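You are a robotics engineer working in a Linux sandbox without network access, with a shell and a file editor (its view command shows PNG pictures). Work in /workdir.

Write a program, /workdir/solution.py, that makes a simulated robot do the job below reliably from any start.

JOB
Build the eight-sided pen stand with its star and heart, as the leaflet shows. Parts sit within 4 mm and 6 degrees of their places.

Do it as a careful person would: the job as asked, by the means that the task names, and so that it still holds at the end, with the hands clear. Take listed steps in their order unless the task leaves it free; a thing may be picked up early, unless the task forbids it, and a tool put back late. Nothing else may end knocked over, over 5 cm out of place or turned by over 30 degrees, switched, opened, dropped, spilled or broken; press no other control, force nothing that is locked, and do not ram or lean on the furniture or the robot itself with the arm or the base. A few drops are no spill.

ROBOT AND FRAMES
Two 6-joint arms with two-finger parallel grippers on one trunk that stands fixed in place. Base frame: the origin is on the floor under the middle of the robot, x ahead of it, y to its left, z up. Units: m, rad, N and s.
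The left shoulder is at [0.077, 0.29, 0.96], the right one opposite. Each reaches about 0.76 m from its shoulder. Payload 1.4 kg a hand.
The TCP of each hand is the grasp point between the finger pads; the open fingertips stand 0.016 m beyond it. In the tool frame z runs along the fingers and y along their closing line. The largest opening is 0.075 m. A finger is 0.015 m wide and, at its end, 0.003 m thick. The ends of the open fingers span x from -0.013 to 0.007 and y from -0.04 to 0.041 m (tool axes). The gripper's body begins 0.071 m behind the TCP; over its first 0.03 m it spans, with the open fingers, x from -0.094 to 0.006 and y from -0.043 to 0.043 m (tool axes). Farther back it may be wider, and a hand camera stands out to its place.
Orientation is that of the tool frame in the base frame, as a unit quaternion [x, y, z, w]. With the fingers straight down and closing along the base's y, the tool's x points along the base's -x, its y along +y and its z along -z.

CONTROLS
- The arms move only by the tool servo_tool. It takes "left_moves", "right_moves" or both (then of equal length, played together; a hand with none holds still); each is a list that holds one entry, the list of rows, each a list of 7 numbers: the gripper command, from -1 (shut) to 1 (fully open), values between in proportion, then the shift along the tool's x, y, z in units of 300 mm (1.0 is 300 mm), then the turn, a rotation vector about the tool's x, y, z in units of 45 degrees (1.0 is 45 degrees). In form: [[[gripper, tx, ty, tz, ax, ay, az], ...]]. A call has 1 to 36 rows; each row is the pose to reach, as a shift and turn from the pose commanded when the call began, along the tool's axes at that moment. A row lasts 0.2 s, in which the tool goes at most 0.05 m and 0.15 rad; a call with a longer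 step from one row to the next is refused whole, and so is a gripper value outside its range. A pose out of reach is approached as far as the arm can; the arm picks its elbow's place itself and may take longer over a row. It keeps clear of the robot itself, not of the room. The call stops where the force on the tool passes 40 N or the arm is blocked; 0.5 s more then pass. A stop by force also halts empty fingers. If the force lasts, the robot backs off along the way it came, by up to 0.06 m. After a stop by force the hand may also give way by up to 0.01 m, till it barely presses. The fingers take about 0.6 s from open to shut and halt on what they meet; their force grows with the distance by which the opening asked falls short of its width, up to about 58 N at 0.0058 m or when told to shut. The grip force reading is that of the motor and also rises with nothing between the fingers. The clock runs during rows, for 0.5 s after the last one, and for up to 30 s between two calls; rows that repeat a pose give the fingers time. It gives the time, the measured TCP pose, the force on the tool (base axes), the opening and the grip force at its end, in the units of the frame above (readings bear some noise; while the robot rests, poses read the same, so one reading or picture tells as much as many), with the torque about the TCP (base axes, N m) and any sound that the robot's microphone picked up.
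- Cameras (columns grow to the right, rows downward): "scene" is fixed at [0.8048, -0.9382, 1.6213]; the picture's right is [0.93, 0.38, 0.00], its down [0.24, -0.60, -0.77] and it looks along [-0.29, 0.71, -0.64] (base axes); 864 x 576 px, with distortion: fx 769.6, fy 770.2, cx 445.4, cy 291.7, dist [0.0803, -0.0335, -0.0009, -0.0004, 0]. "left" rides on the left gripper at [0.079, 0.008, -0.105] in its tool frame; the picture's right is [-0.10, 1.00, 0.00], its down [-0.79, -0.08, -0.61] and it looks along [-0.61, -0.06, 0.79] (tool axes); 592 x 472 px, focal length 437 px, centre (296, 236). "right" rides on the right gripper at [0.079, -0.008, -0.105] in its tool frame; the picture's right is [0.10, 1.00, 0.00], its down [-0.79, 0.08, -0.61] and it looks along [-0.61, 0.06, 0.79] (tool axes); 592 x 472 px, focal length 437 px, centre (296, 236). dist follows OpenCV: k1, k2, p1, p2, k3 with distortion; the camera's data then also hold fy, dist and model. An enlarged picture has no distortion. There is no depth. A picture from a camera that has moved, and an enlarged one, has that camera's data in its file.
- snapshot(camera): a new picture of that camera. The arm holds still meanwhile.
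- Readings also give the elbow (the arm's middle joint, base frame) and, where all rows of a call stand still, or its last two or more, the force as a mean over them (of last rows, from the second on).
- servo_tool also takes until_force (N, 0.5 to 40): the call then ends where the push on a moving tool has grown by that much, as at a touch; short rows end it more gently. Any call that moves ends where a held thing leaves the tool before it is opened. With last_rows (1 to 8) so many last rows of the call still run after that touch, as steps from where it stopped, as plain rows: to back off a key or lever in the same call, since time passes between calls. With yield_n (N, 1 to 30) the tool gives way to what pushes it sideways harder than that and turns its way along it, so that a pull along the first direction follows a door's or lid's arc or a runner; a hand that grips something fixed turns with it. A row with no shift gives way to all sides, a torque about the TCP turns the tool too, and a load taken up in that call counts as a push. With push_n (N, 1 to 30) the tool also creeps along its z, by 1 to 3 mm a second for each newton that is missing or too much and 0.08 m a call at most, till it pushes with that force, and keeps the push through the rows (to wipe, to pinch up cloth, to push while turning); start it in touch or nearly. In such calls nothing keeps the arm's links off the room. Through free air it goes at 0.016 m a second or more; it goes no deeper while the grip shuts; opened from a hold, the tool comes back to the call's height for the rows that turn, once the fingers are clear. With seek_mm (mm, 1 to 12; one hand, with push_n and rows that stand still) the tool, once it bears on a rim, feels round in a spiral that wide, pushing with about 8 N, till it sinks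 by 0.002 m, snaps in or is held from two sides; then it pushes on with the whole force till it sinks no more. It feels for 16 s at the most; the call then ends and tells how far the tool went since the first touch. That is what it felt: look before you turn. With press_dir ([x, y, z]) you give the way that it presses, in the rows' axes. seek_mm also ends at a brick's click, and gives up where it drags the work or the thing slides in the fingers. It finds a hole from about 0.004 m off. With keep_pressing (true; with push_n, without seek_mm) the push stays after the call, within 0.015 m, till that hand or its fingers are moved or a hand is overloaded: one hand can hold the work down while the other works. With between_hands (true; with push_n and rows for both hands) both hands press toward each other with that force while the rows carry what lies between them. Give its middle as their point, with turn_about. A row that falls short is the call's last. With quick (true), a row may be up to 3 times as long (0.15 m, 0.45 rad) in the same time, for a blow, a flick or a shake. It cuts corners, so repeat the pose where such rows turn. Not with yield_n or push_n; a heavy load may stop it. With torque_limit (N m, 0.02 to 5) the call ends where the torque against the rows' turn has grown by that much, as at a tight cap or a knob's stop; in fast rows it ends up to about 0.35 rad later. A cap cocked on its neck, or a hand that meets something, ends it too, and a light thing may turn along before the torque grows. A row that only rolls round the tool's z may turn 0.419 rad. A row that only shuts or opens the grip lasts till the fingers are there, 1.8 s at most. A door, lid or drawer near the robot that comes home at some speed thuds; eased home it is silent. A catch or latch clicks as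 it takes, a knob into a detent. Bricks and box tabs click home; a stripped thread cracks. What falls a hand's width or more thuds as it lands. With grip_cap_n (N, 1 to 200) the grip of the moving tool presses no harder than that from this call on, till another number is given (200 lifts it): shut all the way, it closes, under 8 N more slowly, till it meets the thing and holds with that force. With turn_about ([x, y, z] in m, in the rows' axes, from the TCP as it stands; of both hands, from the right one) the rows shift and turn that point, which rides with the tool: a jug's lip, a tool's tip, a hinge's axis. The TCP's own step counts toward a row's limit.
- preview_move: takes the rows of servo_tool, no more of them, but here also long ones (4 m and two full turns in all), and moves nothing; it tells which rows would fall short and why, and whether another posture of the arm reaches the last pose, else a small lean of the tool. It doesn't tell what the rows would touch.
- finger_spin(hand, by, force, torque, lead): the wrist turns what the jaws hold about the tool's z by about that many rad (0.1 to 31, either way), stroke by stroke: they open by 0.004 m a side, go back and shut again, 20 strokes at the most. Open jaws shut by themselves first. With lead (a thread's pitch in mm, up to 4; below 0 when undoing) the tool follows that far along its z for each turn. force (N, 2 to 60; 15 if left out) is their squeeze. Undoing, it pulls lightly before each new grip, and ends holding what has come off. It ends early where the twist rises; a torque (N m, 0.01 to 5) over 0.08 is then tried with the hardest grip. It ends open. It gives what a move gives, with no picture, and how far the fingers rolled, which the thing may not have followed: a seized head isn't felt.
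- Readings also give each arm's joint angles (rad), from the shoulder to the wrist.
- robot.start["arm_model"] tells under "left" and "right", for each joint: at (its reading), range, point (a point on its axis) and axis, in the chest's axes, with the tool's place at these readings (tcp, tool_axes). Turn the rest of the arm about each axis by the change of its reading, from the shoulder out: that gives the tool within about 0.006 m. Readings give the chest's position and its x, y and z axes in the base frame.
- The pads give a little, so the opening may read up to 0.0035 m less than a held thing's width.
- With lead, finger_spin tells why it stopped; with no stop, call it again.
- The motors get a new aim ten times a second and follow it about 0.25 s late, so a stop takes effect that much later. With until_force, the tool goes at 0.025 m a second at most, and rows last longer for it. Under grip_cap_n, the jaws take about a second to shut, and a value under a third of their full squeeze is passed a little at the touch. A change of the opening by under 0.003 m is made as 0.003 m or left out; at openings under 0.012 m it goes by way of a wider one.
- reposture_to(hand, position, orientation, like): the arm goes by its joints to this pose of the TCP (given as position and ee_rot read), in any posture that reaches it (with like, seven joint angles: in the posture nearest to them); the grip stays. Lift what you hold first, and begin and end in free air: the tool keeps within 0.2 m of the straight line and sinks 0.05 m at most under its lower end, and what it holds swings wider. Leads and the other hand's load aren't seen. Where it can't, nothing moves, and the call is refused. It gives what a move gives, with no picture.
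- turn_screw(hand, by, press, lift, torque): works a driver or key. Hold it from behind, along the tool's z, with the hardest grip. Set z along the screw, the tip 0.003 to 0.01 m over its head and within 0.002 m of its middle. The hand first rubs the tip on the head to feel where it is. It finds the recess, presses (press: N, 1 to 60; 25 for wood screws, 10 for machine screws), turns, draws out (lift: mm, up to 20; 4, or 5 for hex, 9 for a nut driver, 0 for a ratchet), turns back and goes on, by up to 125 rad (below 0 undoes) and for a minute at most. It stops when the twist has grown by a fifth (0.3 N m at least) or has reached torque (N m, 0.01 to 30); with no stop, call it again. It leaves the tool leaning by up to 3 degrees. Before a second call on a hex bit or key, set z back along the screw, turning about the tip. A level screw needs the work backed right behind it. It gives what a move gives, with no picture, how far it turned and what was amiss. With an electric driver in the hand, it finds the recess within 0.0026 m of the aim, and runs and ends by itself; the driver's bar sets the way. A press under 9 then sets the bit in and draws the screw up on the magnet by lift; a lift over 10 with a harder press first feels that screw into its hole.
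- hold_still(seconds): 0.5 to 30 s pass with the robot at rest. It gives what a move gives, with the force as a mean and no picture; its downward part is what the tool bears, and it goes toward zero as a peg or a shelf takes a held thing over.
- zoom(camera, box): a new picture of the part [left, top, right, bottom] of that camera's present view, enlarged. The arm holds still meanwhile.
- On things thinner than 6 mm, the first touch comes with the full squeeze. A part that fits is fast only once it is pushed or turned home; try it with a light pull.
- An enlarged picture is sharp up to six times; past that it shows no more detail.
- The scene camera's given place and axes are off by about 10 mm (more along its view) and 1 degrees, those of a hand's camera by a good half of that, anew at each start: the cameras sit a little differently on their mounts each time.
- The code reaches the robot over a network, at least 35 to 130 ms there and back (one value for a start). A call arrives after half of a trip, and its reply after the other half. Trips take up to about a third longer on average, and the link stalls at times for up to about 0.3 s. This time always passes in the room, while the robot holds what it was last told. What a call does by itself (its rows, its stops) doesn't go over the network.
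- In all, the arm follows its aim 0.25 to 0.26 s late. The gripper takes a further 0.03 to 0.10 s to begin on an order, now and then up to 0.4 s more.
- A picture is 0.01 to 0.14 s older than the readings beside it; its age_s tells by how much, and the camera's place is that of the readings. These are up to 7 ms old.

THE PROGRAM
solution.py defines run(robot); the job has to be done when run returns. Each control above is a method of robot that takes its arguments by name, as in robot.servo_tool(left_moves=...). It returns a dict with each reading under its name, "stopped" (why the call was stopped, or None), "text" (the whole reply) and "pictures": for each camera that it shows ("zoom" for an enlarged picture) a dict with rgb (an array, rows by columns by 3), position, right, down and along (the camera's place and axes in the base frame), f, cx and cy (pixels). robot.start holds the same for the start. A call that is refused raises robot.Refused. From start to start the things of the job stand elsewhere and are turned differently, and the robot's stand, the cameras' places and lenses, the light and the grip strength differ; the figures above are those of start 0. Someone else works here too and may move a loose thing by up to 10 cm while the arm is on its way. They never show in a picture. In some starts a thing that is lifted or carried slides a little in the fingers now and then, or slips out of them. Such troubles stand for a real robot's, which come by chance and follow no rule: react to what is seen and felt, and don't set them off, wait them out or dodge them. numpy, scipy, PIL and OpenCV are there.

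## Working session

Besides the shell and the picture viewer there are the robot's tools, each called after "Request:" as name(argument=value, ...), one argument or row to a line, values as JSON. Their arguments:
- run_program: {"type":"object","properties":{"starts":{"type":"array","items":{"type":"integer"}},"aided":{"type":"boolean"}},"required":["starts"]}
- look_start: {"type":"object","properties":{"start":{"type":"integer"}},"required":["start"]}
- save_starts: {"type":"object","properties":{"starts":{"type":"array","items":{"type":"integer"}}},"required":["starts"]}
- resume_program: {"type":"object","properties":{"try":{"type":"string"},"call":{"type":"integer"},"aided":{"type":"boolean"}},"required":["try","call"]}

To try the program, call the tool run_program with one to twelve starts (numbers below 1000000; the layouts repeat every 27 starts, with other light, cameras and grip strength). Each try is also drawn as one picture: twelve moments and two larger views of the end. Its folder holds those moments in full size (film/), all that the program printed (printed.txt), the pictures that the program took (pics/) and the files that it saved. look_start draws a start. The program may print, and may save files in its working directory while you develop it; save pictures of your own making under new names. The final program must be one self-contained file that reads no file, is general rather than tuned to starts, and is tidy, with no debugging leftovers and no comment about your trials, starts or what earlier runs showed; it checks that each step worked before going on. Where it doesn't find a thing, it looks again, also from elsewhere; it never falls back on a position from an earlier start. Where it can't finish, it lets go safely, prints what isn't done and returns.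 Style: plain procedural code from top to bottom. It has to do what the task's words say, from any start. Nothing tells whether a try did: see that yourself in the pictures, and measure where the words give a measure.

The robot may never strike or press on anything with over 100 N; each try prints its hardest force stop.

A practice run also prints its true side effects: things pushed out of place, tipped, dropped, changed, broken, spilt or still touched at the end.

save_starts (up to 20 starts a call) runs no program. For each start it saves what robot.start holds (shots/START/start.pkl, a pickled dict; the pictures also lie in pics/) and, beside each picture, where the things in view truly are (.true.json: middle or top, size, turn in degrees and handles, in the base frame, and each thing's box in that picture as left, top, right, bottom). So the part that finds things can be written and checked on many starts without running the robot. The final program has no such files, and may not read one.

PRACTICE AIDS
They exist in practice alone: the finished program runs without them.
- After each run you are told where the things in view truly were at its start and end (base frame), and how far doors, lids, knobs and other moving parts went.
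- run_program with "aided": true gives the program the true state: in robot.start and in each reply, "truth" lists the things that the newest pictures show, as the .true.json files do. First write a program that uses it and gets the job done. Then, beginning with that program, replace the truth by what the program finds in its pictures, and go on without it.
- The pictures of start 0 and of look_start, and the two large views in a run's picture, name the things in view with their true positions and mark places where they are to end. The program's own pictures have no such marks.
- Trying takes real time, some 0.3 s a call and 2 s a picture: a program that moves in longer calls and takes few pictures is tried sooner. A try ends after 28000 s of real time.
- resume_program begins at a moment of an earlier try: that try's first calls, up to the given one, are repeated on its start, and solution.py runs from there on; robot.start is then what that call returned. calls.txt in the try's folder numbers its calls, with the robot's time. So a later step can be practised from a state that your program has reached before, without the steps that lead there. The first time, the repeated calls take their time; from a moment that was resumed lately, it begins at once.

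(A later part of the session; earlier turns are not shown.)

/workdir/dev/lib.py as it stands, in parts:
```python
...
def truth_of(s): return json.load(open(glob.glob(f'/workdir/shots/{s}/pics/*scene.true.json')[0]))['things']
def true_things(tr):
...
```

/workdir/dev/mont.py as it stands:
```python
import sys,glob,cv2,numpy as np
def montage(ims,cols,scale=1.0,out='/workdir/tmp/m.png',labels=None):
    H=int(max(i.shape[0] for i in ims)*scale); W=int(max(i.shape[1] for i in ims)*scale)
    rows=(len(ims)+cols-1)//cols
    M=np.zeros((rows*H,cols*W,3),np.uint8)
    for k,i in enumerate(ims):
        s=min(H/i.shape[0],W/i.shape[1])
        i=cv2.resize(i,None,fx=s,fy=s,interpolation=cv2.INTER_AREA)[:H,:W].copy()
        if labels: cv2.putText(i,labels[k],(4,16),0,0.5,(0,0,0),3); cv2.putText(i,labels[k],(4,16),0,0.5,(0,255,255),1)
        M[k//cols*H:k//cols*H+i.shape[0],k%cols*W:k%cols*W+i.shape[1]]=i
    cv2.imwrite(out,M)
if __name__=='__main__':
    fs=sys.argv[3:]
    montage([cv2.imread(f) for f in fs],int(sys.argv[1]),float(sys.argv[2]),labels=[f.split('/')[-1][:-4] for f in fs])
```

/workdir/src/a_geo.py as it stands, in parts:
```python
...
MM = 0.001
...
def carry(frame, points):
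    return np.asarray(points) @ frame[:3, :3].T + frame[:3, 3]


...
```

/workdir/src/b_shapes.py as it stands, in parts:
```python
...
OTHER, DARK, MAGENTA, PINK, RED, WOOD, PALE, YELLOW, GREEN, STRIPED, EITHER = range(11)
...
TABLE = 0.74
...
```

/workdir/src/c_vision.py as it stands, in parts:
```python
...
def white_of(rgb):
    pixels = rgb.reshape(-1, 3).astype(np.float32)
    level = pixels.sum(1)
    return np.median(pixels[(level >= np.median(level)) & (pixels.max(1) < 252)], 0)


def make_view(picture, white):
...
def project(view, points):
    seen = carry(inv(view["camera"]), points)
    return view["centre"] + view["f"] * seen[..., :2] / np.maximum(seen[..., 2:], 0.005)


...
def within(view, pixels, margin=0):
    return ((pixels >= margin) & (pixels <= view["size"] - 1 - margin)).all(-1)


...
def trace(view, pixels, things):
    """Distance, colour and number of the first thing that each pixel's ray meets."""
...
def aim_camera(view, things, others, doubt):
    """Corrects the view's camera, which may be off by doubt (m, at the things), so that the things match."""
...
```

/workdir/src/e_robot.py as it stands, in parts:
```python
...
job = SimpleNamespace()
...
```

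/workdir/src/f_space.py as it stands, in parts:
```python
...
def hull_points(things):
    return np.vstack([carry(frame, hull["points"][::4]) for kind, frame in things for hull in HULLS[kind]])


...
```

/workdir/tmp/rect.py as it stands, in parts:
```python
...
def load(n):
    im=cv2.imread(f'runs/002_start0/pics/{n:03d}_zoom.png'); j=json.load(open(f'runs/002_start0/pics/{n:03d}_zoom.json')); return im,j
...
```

View /workdir/tmp/m.png

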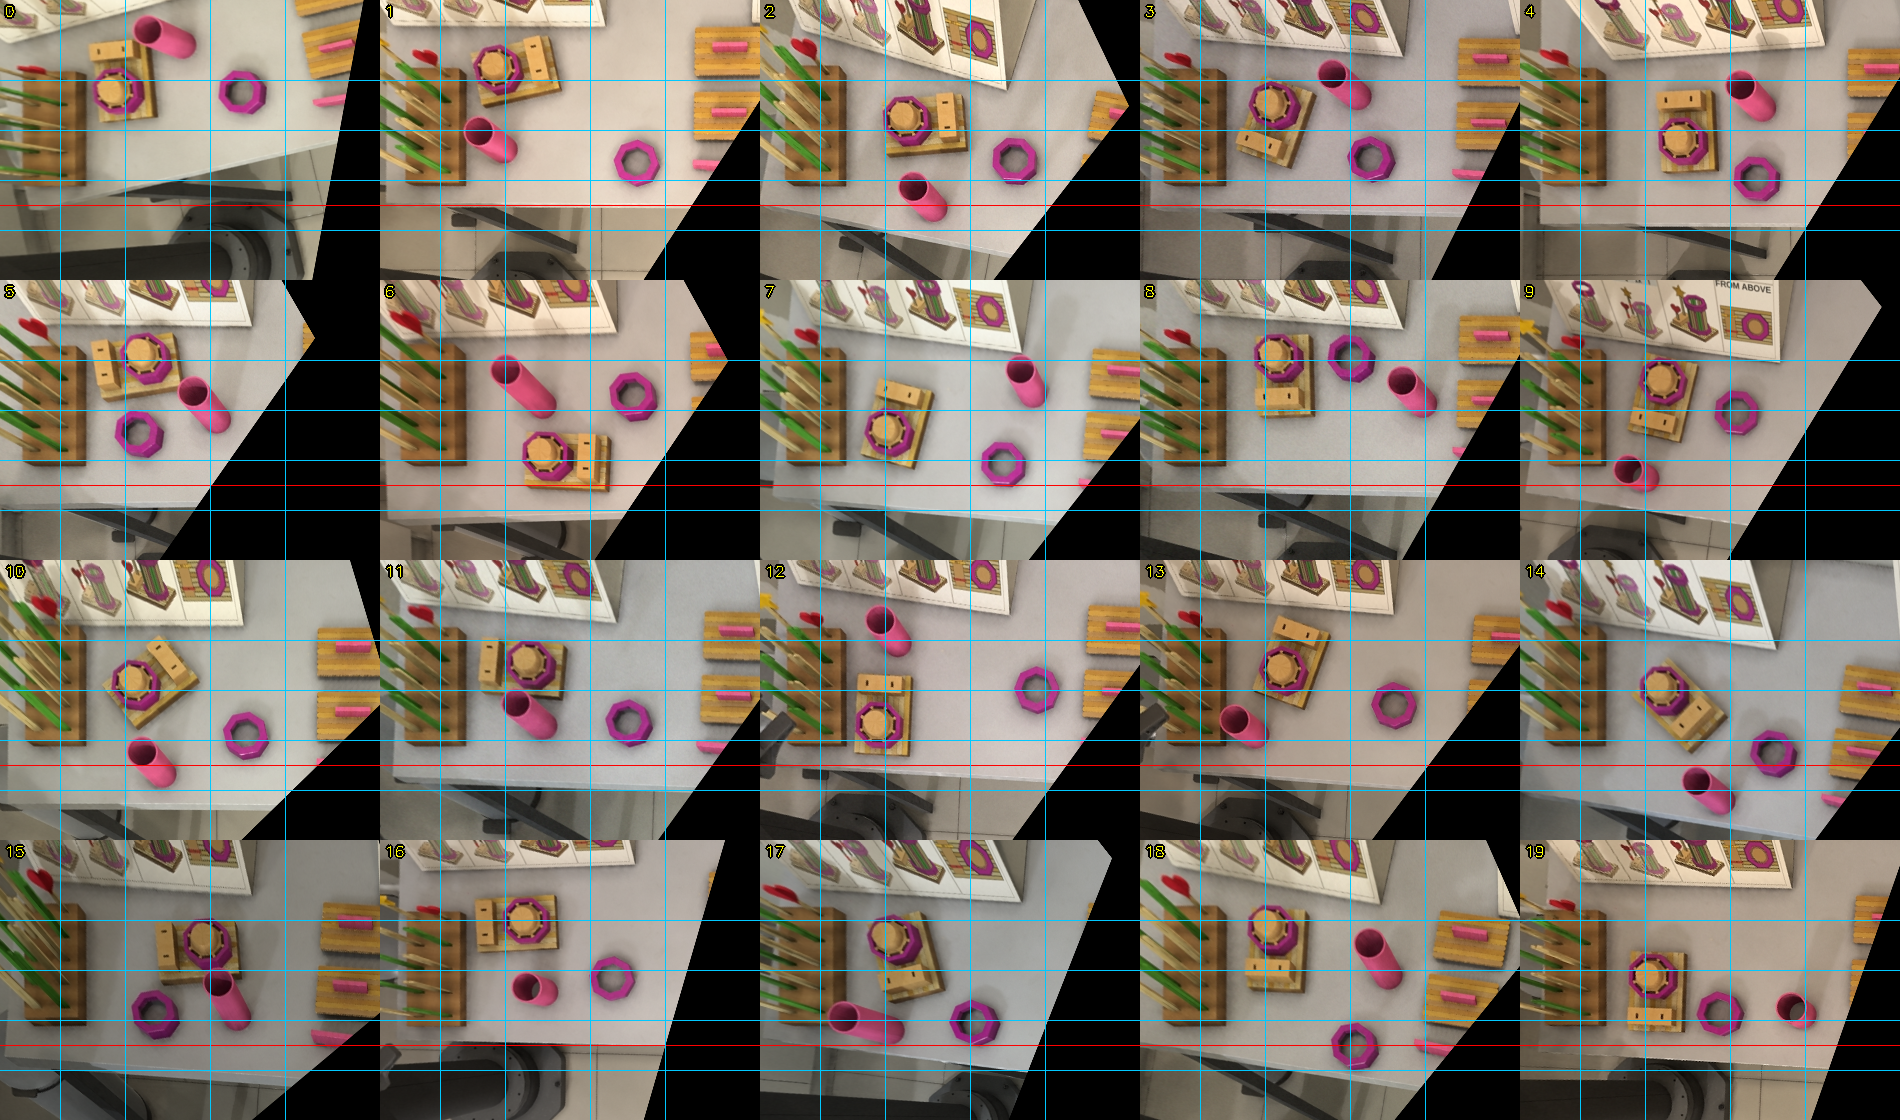

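```bash
cd /workdir && cat > src/g_room.py <<'EOF'


# ---------------------------------------------------------------- the free part of the table

CELL = 4 * MM
MAP_CORNER, MAP_SIZE = np.array([0.0, -0.7]), (275, 300)


def map_table(view, things):
    """For each cell of the table's level, how far it lies from all that is neither bare table nor one of the things."""
    cells = MAP_CORNER + CELL * np.moveaxis(np.indices(MAP_SIZE), 0, -1)
    pixels = project(view, np.dstack([cells, np.full(MAP_SIZE, TABLE)])).astype(np.float32)
    shade = cv2.GaussianBlur(np.log(view["rgb"] + 0.05), (0, 0), 1.0)
    change = np.sqrt(sum(cv2.Sobel(shade, -1, *way, scale=1 / 8) ** 2 for way in ((1, 0), (0, 1)))).max(2)
    border = cv2.dilate(((change > 0.02) | (view["classes"] != OTHER)).astype(np.uint8), np.ones((3, 3)))
    plain = (cv2.remap(border, pixels[..., 0], pixels[..., 1], cv2.INTER_NEAREST) == 0) & within(view, pixels)
    _, patches = cv2.connectedComponents(cv2.morphologyEx(plain.astype(np.uint8), cv2.MORPH_OPEN, np.ones((3, 3))), connectivity=4)
    covered = (trace(view, pixels.reshape(-1, 2), things)[2] >= 0).reshape(MAP_SIZE).astype(np.uint8)
    spanned = np.zeros(MAP_SIZE, np.uint8)
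    cv2.fillConvexPoly(spanned, cv2.convexHull(((hull_points(things)[:, :2] - MAP_CORNER) / CELL).astype(np.int32)[:, ::-1].copy()), 1)
    bare = np.isin(patches, patches[(spanned > 0) & (patches > 0)])
    free = cv2.morphologyEx((bare | (covered > 0) | (spanned > 0)).astype(np.uint8), cv2.MORPH_CLOSE, np.ones((7, 7)))
    return cv2.distanceTransform(free, cv2.DIST_L2, 5) * CELL


def room_at(points):
    cells = np.clip(np.rint((np.asarray(points)[..., :2] - MAP_CORNER) / CELL).astype(int), 0, np.array(MAP_SIZE) - 1)
    return job.room[cells[..., 0], cells[..., 1]]
EOF
cat > dev/t1.py <<'EOF'
exec(open('dev/lib.py').read())
ims=[]
for s in range(20):
    tr=truth_of(s); TT=true_things(tr); T=dict(TT); H=T['holder']
    st=pickle.load(open(f'shots/{s}/start.pkl','rb')); pic=st['pictures']['scene']
    v=make_view(pic,white_of(pic['rgb'])); aim_camera(v,TT,[],0.05); aim_camera(v,TT,[],0.01)
    t=time.time(); job.room=map_table(v,TT); t=time.time()-t
    X,Y=np.meshgrid(np.arange(-120,640,2),np.arange(260,-300,-2)); P=carry(H,np.stack([X,Y,0*X],-1)*MM)
    U=project(v,P).astype(np.float32); im=cv2.remap(pic['rgb'][...,::-1],U[...,0],U[...,1],cv2.INTER_LINEAR).copy()
    r=room_at(P); im[r>0,1]=np.minimum(im[r>0,1].astype(int)+50,255); im[(r>0.058)&(r<0.064)]=(255,0,0)
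    ims.append(im)
print(t)
montage(ims,5,1,labels=[str(i) for i in range(20)])
EOF
python3 dev/t1.py
```

```text
0.045902252197265625
```

View /workdir/tmp/m.png

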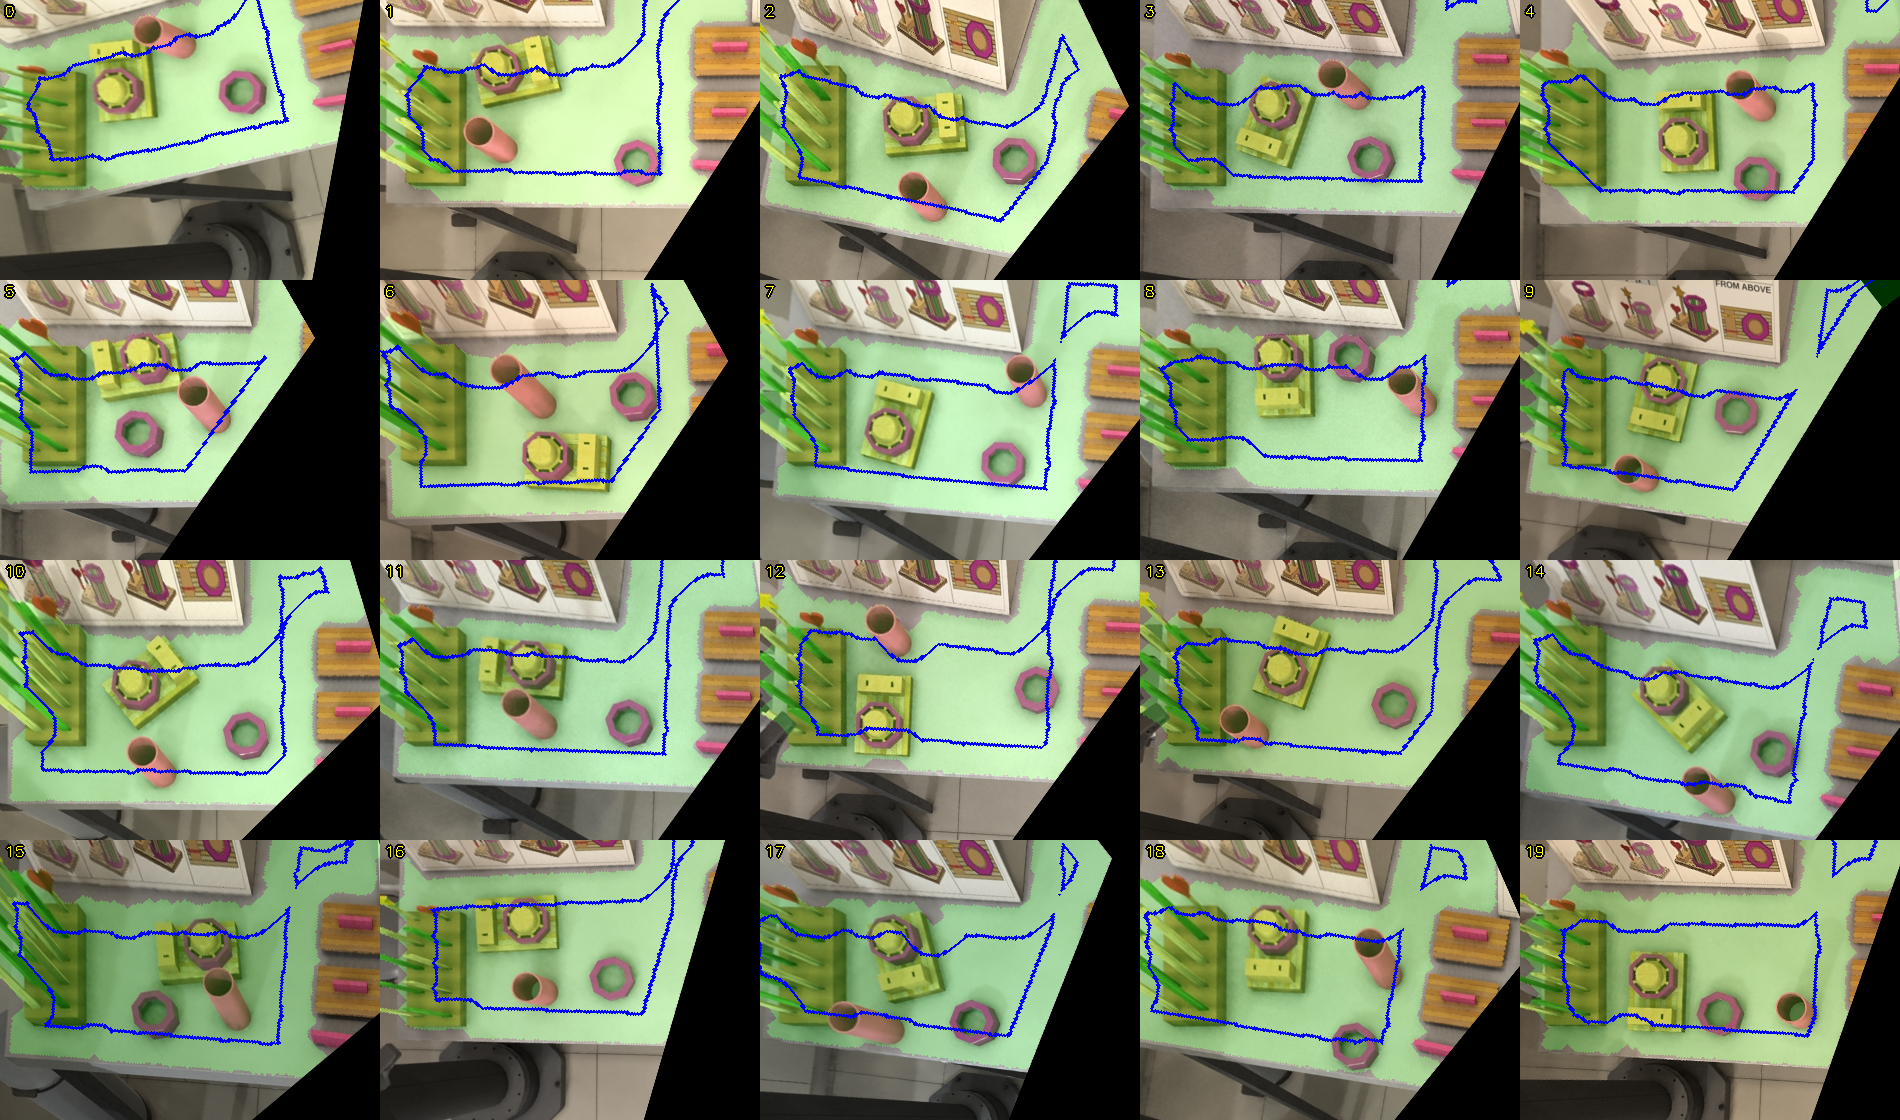

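```bash
cd /workdir && ls -la src dev && cat src/a_geo.py src/b_shapes.py src/c_vision.py
```

```text
dev:
total 68
drwxr-xr-x 2 agent agent 4096 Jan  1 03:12 .
drwxr-xr-x 9 agent agent 4096 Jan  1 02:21 ..
-rw-r--r-- 1 agent agent 4655 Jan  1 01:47 base0.py
-rw-r--r-- 1 agent agent  304 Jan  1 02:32 build.py
-rw-r--r-- 1 agent agent 2480 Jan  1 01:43 geo1.py
-rw-r--r-- 1 agent agent 4408 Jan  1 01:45 geo2.py
-rw-r--r-- 1 agent agent  636 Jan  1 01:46 geo3.py
-rw-r--r-- 1 agent agent 2567 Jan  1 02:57 harness.py
-rw-r--r-- 1 agent agent  635 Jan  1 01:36 kin.py
-rw-r--r-- 1 agent agent  666 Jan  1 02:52 kp.py
-rw-r--r-- 1 agent agent 1440 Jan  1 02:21 lib.py
-rw-r--r-- 1 agent agent  802 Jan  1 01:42 mont.py
-rw-r--r-- 1 agent agent  767 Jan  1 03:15 t1.py
-rw-r--r-- 1 agent agent 1674 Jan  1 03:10 z1.py
-rw-r--r-- 1 agent agent  762 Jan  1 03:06 zc.py

src:
total 76
drwxr-xr-x 2 agent agent  4096 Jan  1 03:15 .
drwxr-xr-x 9 agent agent  4096 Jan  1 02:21 ..
-rw-r--r-- 1 agent agent  1264 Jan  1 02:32 a_geo.py
-rw-r--r-- 1 agent agent  4770 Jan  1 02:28 b_shapes.py
-rw-r--r-- 1 agent agent 12481 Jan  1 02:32 c_vision.py
-rw-r--r-- 1 agent agent  2548 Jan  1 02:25 d_arm.py
-rw-r--r-- 1 agent agent  5195 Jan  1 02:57 e_robot.py
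-rw-r--r-- 1 agent agent  5096 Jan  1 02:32 f_space.py
-rw-r--r-- 1 agent agent  6604 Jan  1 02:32 g_look.py
-rw-r--r-- 1 agent agent  1733 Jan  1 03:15 g_room.py
-rw-r--r-- 1 agent agent  2375 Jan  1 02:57 h_start.py
-rw-r--r-- 1 agent agent  2881 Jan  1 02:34 i_handle.py
from types import SimpleNamespace

import cv2
import numpy as np
from scipy.optimize import least_squares
from scipy.spatial import cKDTree
from scipy.spatial.transform import Rotation

MM = 0.001
DEG = np.pi / 180
UP = np.array([0.0, 0.0, 1.0])


# ---------------------------------------------------------------- poses

def rot(vector):
    return Rotation.from_rotvec(vector).as_matrix()


def rotvec(matrix):
    return Rotation.from_matrix(matrix[:3, :3]).as_rotvec()


def pose(position=(0, 0, 0), axes=np.eye(3)):
    result = np.eye(4)
    result[:3, :3] = axes
    result[:3, 3] = position
    return result


def shift(x=0.0, y=0.0, z=0.0):
    return pose((x, y, z))


def turn(x=0.0, y=0.0, z=0.0):
    return pose(axes=rot((x, y, z)))


def inv(frame):
    return pose(-frame[:3, :3].T @ frame[:3, 3], frame[:3, :3].T)


def carry(frame, points):
    return np.asarray(points) @ frame[:3, :3].T + frame[:3, 3]


def wrap(angle, period=2 * np.pi):
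    return (angle + period / 2) % period - period / 2


def yaw_of(frame):
    return np.arctan2(frame[1, 0], frame[0, 0])


def lean_of(frame):
    return np.arccos(np.clip(frame[2, 2], -1, 1))


def unit(vectors):
    return vectors / np.maximum(np.linalg.norm(vectors, axis=-1, keepdims=True), 1e-12)


# ---------------------------------------------------------------- shapes of the parts (outlines in mm)

OTHER, DARK, MAGENTA, PINK, RED, WOOD, PALE, YELLOW, GREEN, STRIPED, EITHER = range(11)
SHOWS_AS = np.eye(11, dtype=np.float32)
SHOWS_AS[STRIPED, [WOOD, PALE, YELLOW]] = SHOWS_AS[EITHER, [PALE, GREEN]] = 1
SHOWS_AS[WOOD, PALE] = SHOWS_AS[PALE, WOOD] = 0.4
SHOWS_AS[MAGENTA, PINK] = 0.6
SHOWS_AS[PINK, MAGENTA] = SHOWS_AS[PINK, RED] = 0.2
STANDING = turn(x=90 * DEG)


def prism(outline, low, high, colour, frame=np.eye(4)):
    """A convex solid: its bounding planes, and points along its edges with their directions."""
    outline = np.asarray(outline, float) * MM
    low, high = low * MM, high * MM
    sides = np.roll(outline, -1, 0) - outline
    normals = unit(sides[:, ::-1] * [1, -1])
    normals *= np.sign(((outline - outline.mean(0)) * normals).sum())
    planes = np.r_[np.c_[normals, np.zeros(len(outline)), -(normals * outline).sum(1)],
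                   [[0, 0, 1, -high], [0, 0, -1, low]]]
    edges = [(np.r_[corner, z], np.r_[side, 0]) for corner, side in zip(outline, sides) for z in (low, high)]
    edges += [(np.r_[corner, low], (high - low) * UP) for corner in outline]
    points, ways = [], []
    for start, way in edges:
        count = max(1, round(np.linalg.norm(way) / (2.5 * MM)))
        points += [start + way * (k + 0.5) / count for k in range(count)]
        ways += [way] * count
    points = carry(frame, points)
    middle = (points.min(0) + points.max(0)) / 2
    return dict(planes=planes @ inv(frame), points=points, ways=unit(np.array(ways)) @ frame[:3, :3].T,
                middle=middle, radius=np.linalg.norm(points - middle, axis=1).max() + 2 * MM, colour=colour)


def box(x0, x1, y0, y1):
    return [(x0, y0), (x1, y0), (x1, y1), (x0, y1)]


def circle(radius, count=32, centre=(0, 0)):
    angles = (np.arange(count) + 0.5) * 2 * np.pi / count
    return np.c_[np.cos(angles), np.sin(angles)] * radius + centre


def octagon_wall(inner, outer, low, high, colour):
    slope = np.tan(22.5 * DEG)
    side = [(inner, -inner * slope), (outer, -outer * slope), (outer, outer * slope), (inner, inner * slope)]
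    return [prism(side, low, high, colour, turn(z=k * 45 * DEG)) for k in range(8)]


def base_shape():
    """The origin lies on the table, under the middle of the ring; the block lies toward -x."""
    post = [(29.3, 10.15), (34.8, 10.15), (34.8, 14.41), (31.78, 17.43), (27.9, 13.54)]
    return ([prism(box(-104, 52, -52, 52), 0, 12.7, STRIPED), prism(box(-94, -62, -42, 42), 12.7, 28.8, WOOD),
             prism(circle(29.3 / np.cos(22.5 * DEG), 8), 12.7, 28.7, WOOD),
             prism(circle(24.5, 16), 28.7, 37, WOOD), prism(circle(21.7, 16), 37, 40.7, WOOD)]
            + [prism(post, 12.7, 28.7, WOOD, turn(z=k * 45 * DEG)) for k in range(8)]
            + octagon_wall(34.8, 42, 12.7, 28.7, MAGENTA))


def stave_shape(colour, width=19.5, thick=4, length=114):
    """The origin is the middle of the foot; the faces look along y."""
    radius = width / 4
    angles = np.linspace(0, np.pi, 6)
    stick = np.r_[[(-radius, 0), (radius, 0)], np.c_[np.cos(angles), np.sin(angles)] * radius + (0, length - radius)]
    return [prism(stick + (side * radius, 0), -thick / 2, thick / 2, colour, STANDING) for side in (-1, 1)]


def star_shape():
    tips = [26.8 * np.array([np.sin(a), np.cos(a)]) for a in np.arange(5) * 72 * DEG]
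    dips = [11.5 * np.array([np.sin(a), np.cos(a)]) for a in (np.arange(5) * 72 + 36) * DEG]
    return [prism(box(-4.75, 4.75, 0, 105), -1, 1, PALE, STANDING)] + [
        prism(np.array([(0, 0), dips[k - 1], tips[k], dips[k]]) + (0, 110.2), -2.5, 2.5, YELLOW, STANDING)
        for k in range(5)]


def heart_shape():
    lobe = np.array([(0, 42), (13, 54), (18.5, 62), (19.5, 68), (17, 74.5), (10, 77), (3.5, 74.5), (0, 69)])
    return [prism(box(-4.75, 4.75, 0, 55), -1, 1, PALE, STANDING)] + [
        prism(lobe * (side, 1), -2.5, 2.5, RED, STANDING) for side in (-1, 1)]


SHAPES = dict(base=base_shape(), holder=[prism(box(-52, 52, -112, 112), 0, 20, WOOD)],
              liner=[prism(circle(28.05, 40), 0, 72, PINK)],
              rim=octagon_wall(26.7, 36, 12, 18, MAGENTA) + octagon_wall(36, 40, 0, 17.5, MAGENTA),
              plain=stave_shape(PALE), green=stave_shape(GREEN), stave=stave_shape(EITHER),
              star=star_shape(), heart=heart_shape())

TABLE = 0.74
HOLDER_SLOTS = [(x, y) for y in (-92, -46, 0, 46) for x in (-27, 27)]


def in_holder(x, y):
    return shift(x * MM, (y + 0.3) * MM, 6 * MM) @ turn(x=-2.7 * DEG)


def full_holder(frame):
    return ([("holder", frame), ("star", frame @ in_holder(-30, 96)), ("heart", frame @ in_holder(30, 96))]
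            + [("stave", frame @ in_holder(*slot)) for slot in HOLDER_SLOTS])


# ---------------------------------------------------------------- matching shapes with pictures
# A view holds a picture, its colour classes and its camera. A thing is a pair (kind, pose).

def white_of(rgb):
    pixels = rgb.reshape(-1, 3).astype(np.float32)
    level = pixels.sum(1)
    return np.median(pixels[(level >= np.median(level)) & (pixels.max(1) < 252)], 0)


def make_view(picture, white):
    rgb = cv2.GaussianBlur(picture["rgb"].astype(np.float32), (0, 0), 0.7) / white
    hue, strength, light = cv2.split(cv2.cvtColor(rgb, cv2.COLOR_RGB2HSV))
    hue = (hue + 180) % 360 - 180
    classes = np.select(
        [(light < 0.12) | ((light < 0.45) & (strength < 0.3)), strength < 0.19, hue < -80, hue < -37, hue < -12,
         hue < 14, (hue > 43) & (hue < 60) & (strength > 0.7), hue < 38, hue < 68, hue < 150],
        [DARK, OTHER, OTHER, MAGENTA, PINK, RED, YELLOW, WOOD, PALE, GREEN], OTHER).astype(np.uint8)
    left, _, right = np.linalg.svd(np.c_[picture["right"], picture["down"], picture["along"]])
    return dict(rgb=rgb, classes=classes, f=picture["f"], centre=np.array([picture["cx"], picture["cy"]]) - 0.5,
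                size=np.array(classes.shape[::-1]), camera=pose(picture["position"], left @ right))


def project(view, points):
    seen = carry(inv(view["camera"]), points)
    return view["centre"] + view["f"] * seen[..., :2] / np.maximum(seen[..., 2:], 0.005)


def rays_of(view, pixels):
    flat = (pixels - view["centre"]) / view["f"]
    return unit(np.c_[flat, np.ones(len(flat))]) @ view["camera"][:3, :3].T


def within(view, pixels, margin=0):
    return ((pixels >= margin) & (pixels <= view["size"] - 1 - margin)).all(-1)


def classes_at(view, pixels):
    spot = np.clip(np.rint(pixels).astype(int), 0, view["size"] - 1)
    return view["classes"][spot[..., 1], spot[..., 0]]


def trace(view, pixels, things):
    """Distance, colour and number of the first thing that each pixel's ray meets."""
    rays = rays_of(view, pixels)
    depth, colour, owner = np.full(len(rays), np.inf), np.full(len(rays), OTHER), np.full(len(rays), -1)
    for number, (kind, frame) in enumerate(things):
        eye, ways = carry(inv(frame), view["camera"][:3, 3]), rays @ frame[:3, :3]
        for solid in SHAPES[kind]:
            middle = solid["middle"] - eye
            near = np.flatnonzero(ways @ middle > np.sqrt(max(middle @ middle - solid["radius"] ** 2, 0)))
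            slope = ways[near] @ solid["planes"][:, :3].T + 1e-12
            reach = -(solid["planes"][:, :3] @ eye + solid["planes"][:, 3]) / slope
            enter, leave = np.where(slope < 0, reach, 0).max(1), np.where(slope > 0, reach, 9).min(1)
            hit = (enter < leave) & (enter < depth[near])
            depth[near[hit]], colour[near[hit]], owner[near[hit]] = enter[hit], solid["colour"], number
    return depth, colour, owner


def outline_of(view, things, others):
    """Visible edge points of the things at which two colours meet, with those colours."""
    points = np.vstack([carry(frame, solid["points"]) for kind, frame in things for solid in SHAPES[kind]])
    ways = np.vstack([solid["ways"] @ frame[:3, :3].T for kind, frame in things for solid in SHAPES[kind]])
    pixels = project(view, points)
    keep = within(view, pixels, 2)
    points, ways, pixels = points[keep], ways[keep], pixels[keep]
    normals = unit(project(view, points + 1e-4 * ways) - pixels)[:, ::-1] * [1, -1]
    distance = np.linalg.norm(points - view["camera"][:3, 3], axis=1)
    step = normals * (0.06 * MM * view["f"] / distance)[:, None]
    depth, colour, _ = (x.reshape(2, -1) for x in trace(view, np.r_[pixels - step, pixels + step], things + others))
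    keep = (colour[0] != colour[1]) & (np.abs(depth.min(0) - distance) < 2.5 * MM)
    return points[keep], normals[keep], colour[0, keep], colour[1, keep]


def find_edges(view, outline, reach):
    """Looks across each edge point for the change between its two colours. Gives offsets and weights."""
    points, normals, before, after = outline
    step = max(0.5, reach / 20)
    gap = max(2, round(2 / step))
    count = int(reach / step) + 3 * gap
    offsets = np.arange(-count, count + 1) * step
    spots = (project(view, points)[:, None] + offsets[None, :, None] * normals[:, None]).astype(np.float32)
    seen = classes_at(view, spots)
    first, second = SHOWS_AS[before[:, None], seen], SHOWS_AS[after[:, None], seen]
    lit = seen != DARK
    first, second = (np.where((before == OTHER)[:, None], np.maximum(first, 0.6 * lit * (second == 0)), first),
                     np.where((after == OTHER)[:, None], np.maximum(second, 0.6 * lit * (first == 0)), second))
    fits = (np.roll(first, gap, 1) + np.roll(first, 2 * gap, 1)) * (np.roll(second, -gap, 1) + np.roll(second, -2 * gap, 1)) / 4
    colours = cv2.remap(view["rgb"], spots[..., 0], spots[..., 1], cv2.INTER_LINEAR, borderMode=cv2.BORDER_REPLICATE)
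    slope = np.linalg.norm(np.roll(colours, -2, 1) - np.roll(colours, 2, 1), axis=2)
    peak = (slope >= np.roll(slope, 1, 1)) & (slope > np.roll(slope, -1, 1)) & (np.abs(offsets) <= reach)
    score = peak * fits * np.minimum(slope / 0.15, 1) * np.sqrt(slope) * np.exp(-0.7 * (offsets / reach) ** 2)
    rows, best = np.arange(len(points)), np.clip(score.argmax(1), 1, len(offsets) - 2)
    a, b, c = slope[rows, best - 1], slope[rows, best], slope[rows, best + 1]
    found = offsets[best] + step * np.clip(0.5 * (a - c) / np.minimum(a - 2 * b + c, -1e-6), -1, 1)
    return found, (score[rows, best] > 0) * fits[rows, best] * np.minimum(b / 0.1, 1)


def fit(views, things, others, reaches, spread):
    """Moves the things as one body till their edges match the views.

    Reaches are the search widths of the rounds, in m; spread is how far the first thing's pose may be off
    (three shifts, three turns, in its own axes). Gives the motion and the share of edge points that match.
    """
    origin, change = things[0][1], np.zeros(6)
    share = 0.0
    for reach in reaches:
        here = origin @ pose(change[:3], rot(change[3:]))
        slopes, errors, weights, widths = [np.zeros((0, 6))], [[]], [[]], [[]]
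        for view in views:
            outline = outline_of(view, moved(here @ inv(origin), things), others)
            points, normals = outline[:2]
            if len(points) < 4:
                continue
            pixels = project(view, points)
            scale = view["f"] / np.linalg.norm(points - view["camera"][:3, 3], axis=1).mean()
            found, weight = find_edges(view, outline, max(reach * scale, 1.5))
            nudges = [origin @ pose(x[:3], rot(x[3:])) @ inv(here) for x in change + 1e-5 * np.eye(6)]
            slopes.append(np.array([((project(view, carry(nudge, points)) - pixels) * normals).sum(1)
                                    for nudge in nudges]).T / (1e-5 * scale))
            errors.append(found / scale)
            weights.append(weight)
            widths.append(np.full(len(points), max(reach / 4, 0.4 / scale)))
        slopes, errors, weights, widths = (np.concatenate(x) for x in (slopes, errors, weights, widths))
        if (weights > 0).sum() < 8:
            return np.eye(4), 0.0
        step, stiffness = np.zeros(6), 1 / np.square(spread)
        for softness in (4, 2, 1, 1, 1, 1):
            trust = weights / (1 + ((errors - slopes @ step) / (softness * widths)) ** 2) ** 2 / (3 * widths) ** 2
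            step = np.linalg.solve(slopes.T * trust @ slopes + np.diag(stiffness), slopes.T @ (trust * errors) - stiffness * change)
        change += step
        share = np.mean((weights > 0.1) & (np.abs(errors - slopes @ step) < 2.5 * widths))
    return origin @ pose(change[:3], rot(change[3:])) @ inv(origin), share


def points_of(things, every=5):
    return np.vstack([carry(frame, solid["points"][::every]) for kind, frame in things for solid in SHAPES[kind]])


def slide(view, things, others, reach):
    """The shift in pixels, up to reach, that lays the things' colours best over the picture, and its merit."""
    corners = project(view, points_of(things))
    low, high = np.maximum(corners.min(0), -reach), np.minimum(corners.max(0), view["size"] + reach)
    if (high - low).min() < 4:
        return np.zeros(2), 0.0
    cell = max(1.5, np.sqrt(np.prod(high - low)) / 70)
    low, high = low - 3 * cell, high + 3 * cell
    grid = np.stack(np.meshgrid(np.arange(low[0], high[0], cell), np.arange(low[1], high[1], cell)), -1)
    _, colour, owner = (x.reshape(grid.shape[:2]) for x in trace(view, grid.reshape(-1, 2), things + others))
    own = (owner >= 0) & (owner < len(things))
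    count = int(reach / cell) + 1
    wide = np.stack(np.meshgrid(*(low[i] + cell * np.arange(-count, grid.shape[1 - i] + count) for i in (0, 1))), -1)
    seen, valid = classes_at(view, wide), within(view, wide)
    score, full = np.zeros((2 * count + 1, 2 * count + 1), np.float32), 1e-6
    for wanted in np.unique(colour[own]):
        mask = own & (colour == wanted)
        unlike = (cv2.dilate(mask.astype(np.uint8), np.ones((7, 7))) > 0) & (SHOWS_AS[colour] @ SHOWS_AS[wanted] < 0.9)
        template = (mask - 0.6 * unlike * min(1, mask.sum() / max(unlike.sum(), 1))) / np.sqrt(mask.sum() + 30)
        shown = np.where(valid & (seen != DARK), SHOWS_AS[wanted, seen], 0.3)
        score += cv2.matchTemplate(shown.astype(np.float32), template.astype(np.float32), cv2.TM_CCORR)
        full += template[mask].sum()
    offsets = np.stack(np.meshgrid(*[np.arange(-count, count + 1) * cell] * 2), -1)
    best = np.unravel_index((score - 0.05 * full * np.square(offsets / reach).sum(-1)).argmax(), score.shape)
    return offsets[best], score[best] / full


def distance_to(view, things):
    return np.linalg.norm(np.mean([frame[:3, 3] for _, frame in things], 0) - view["camera"][:3, 3])


def reaches_for(doubt):
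    return [r * MM for r in (12, 8, 6, 4, 3, 2, 1.2, 0.8) if r * MM <= max(doubt / 2.5, 3 * MM)]


def on_level(view, pixel, height):
    ray, eye = rays_of(view, np.array([pixel]))[0], view["camera"][:3, 3]
    return eye + ray * (height - eye[2]) / min(ray[2], -0.05)


def moved(motion, things):
    return [(kind, motion @ frame) for kind, frame in things]


def slide_level(view, things, others, doubt):
    """The level shift, up to doubt (m), that lays the things best over the picture, and its merit."""
    offset, merit = slide(view, things, others, doubt * view["f"] / distance_to(view, things))
    middle = things[0][1][:3, 3]
    return pose(on_level(view, project(view, middle) + offset, middle[2]) - middle), merit


def aim_camera(view, things, others, doubt):
    """Corrects the view's camera, which may be off by doubt (m, at the things), so that the things match."""
    if doubt > 4 * MM:
        x, y = slide(view, things, others, doubt * view["f"] / distance_to(view, things))[0] / view["f"]
        view["camera"] = view["camera"] @ turn(y, -x, 0)
    motion, share = fit([view], things, others, reaches_for(doubt), [doubt] * 3 + [min(doubt / 0.3, 4 * DEG)] * 3)
    view["camera"] = inv(motion) @ view["camera"]
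    return share


def search(view, things, others, colour, period):
    """Tries things that stand on a level at every patch of a colour. Gives the motions, the likeliest first."""
    origin = things[0][1]
    own = np.vstack([carry(frame, solid["points"]) for kind, frame in things for solid in SHAPES[kind]
                     if solid["colour"] == colour])
    middle, span = own.mean(0), np.ptp(own, axis=0)[:2].max()
    patches = cv2.morphologyEx((view["classes"] == colour).astype(np.uint8), cv2.MORPH_CLOSE, np.ones((3, 3)))
    _, _, stats, centres = cv2.connectedComponentsWithStats(patches)
    tries = []
    for (_, _, width, height, area), centre in zip(stats[1:], centres[1:]):
        spot = on_level(view, centre, middle[2])
        size = span * view["f"] / np.linalg.norm(spot - view["camera"][:3, 3])
        if area < 0.03 * size ** 2 or not 0.4 * size < max(width, height) < 2.5 * size or np.hypot(*spot[:2]) > 1.0:
            continue
        turns = []
        for angle in np.arange(0, period, min(15 * DEG, 0.03 / span)):
            motion = pose(spot) @ turn(z=angle - yaw_of(origin)) @ pose(-middle)
            step, merit = slide_level(view, moved(motion, things), others, max(0.4 * span, 0.05))
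            turns.append((merit, step @ motion))
        tries.append(max(turns, key=lambda entry: entry[0]))
    return [motion for merit, motion in sorted(tries, key=lambda entry: -entry[0]) if merit > 0.3]
```

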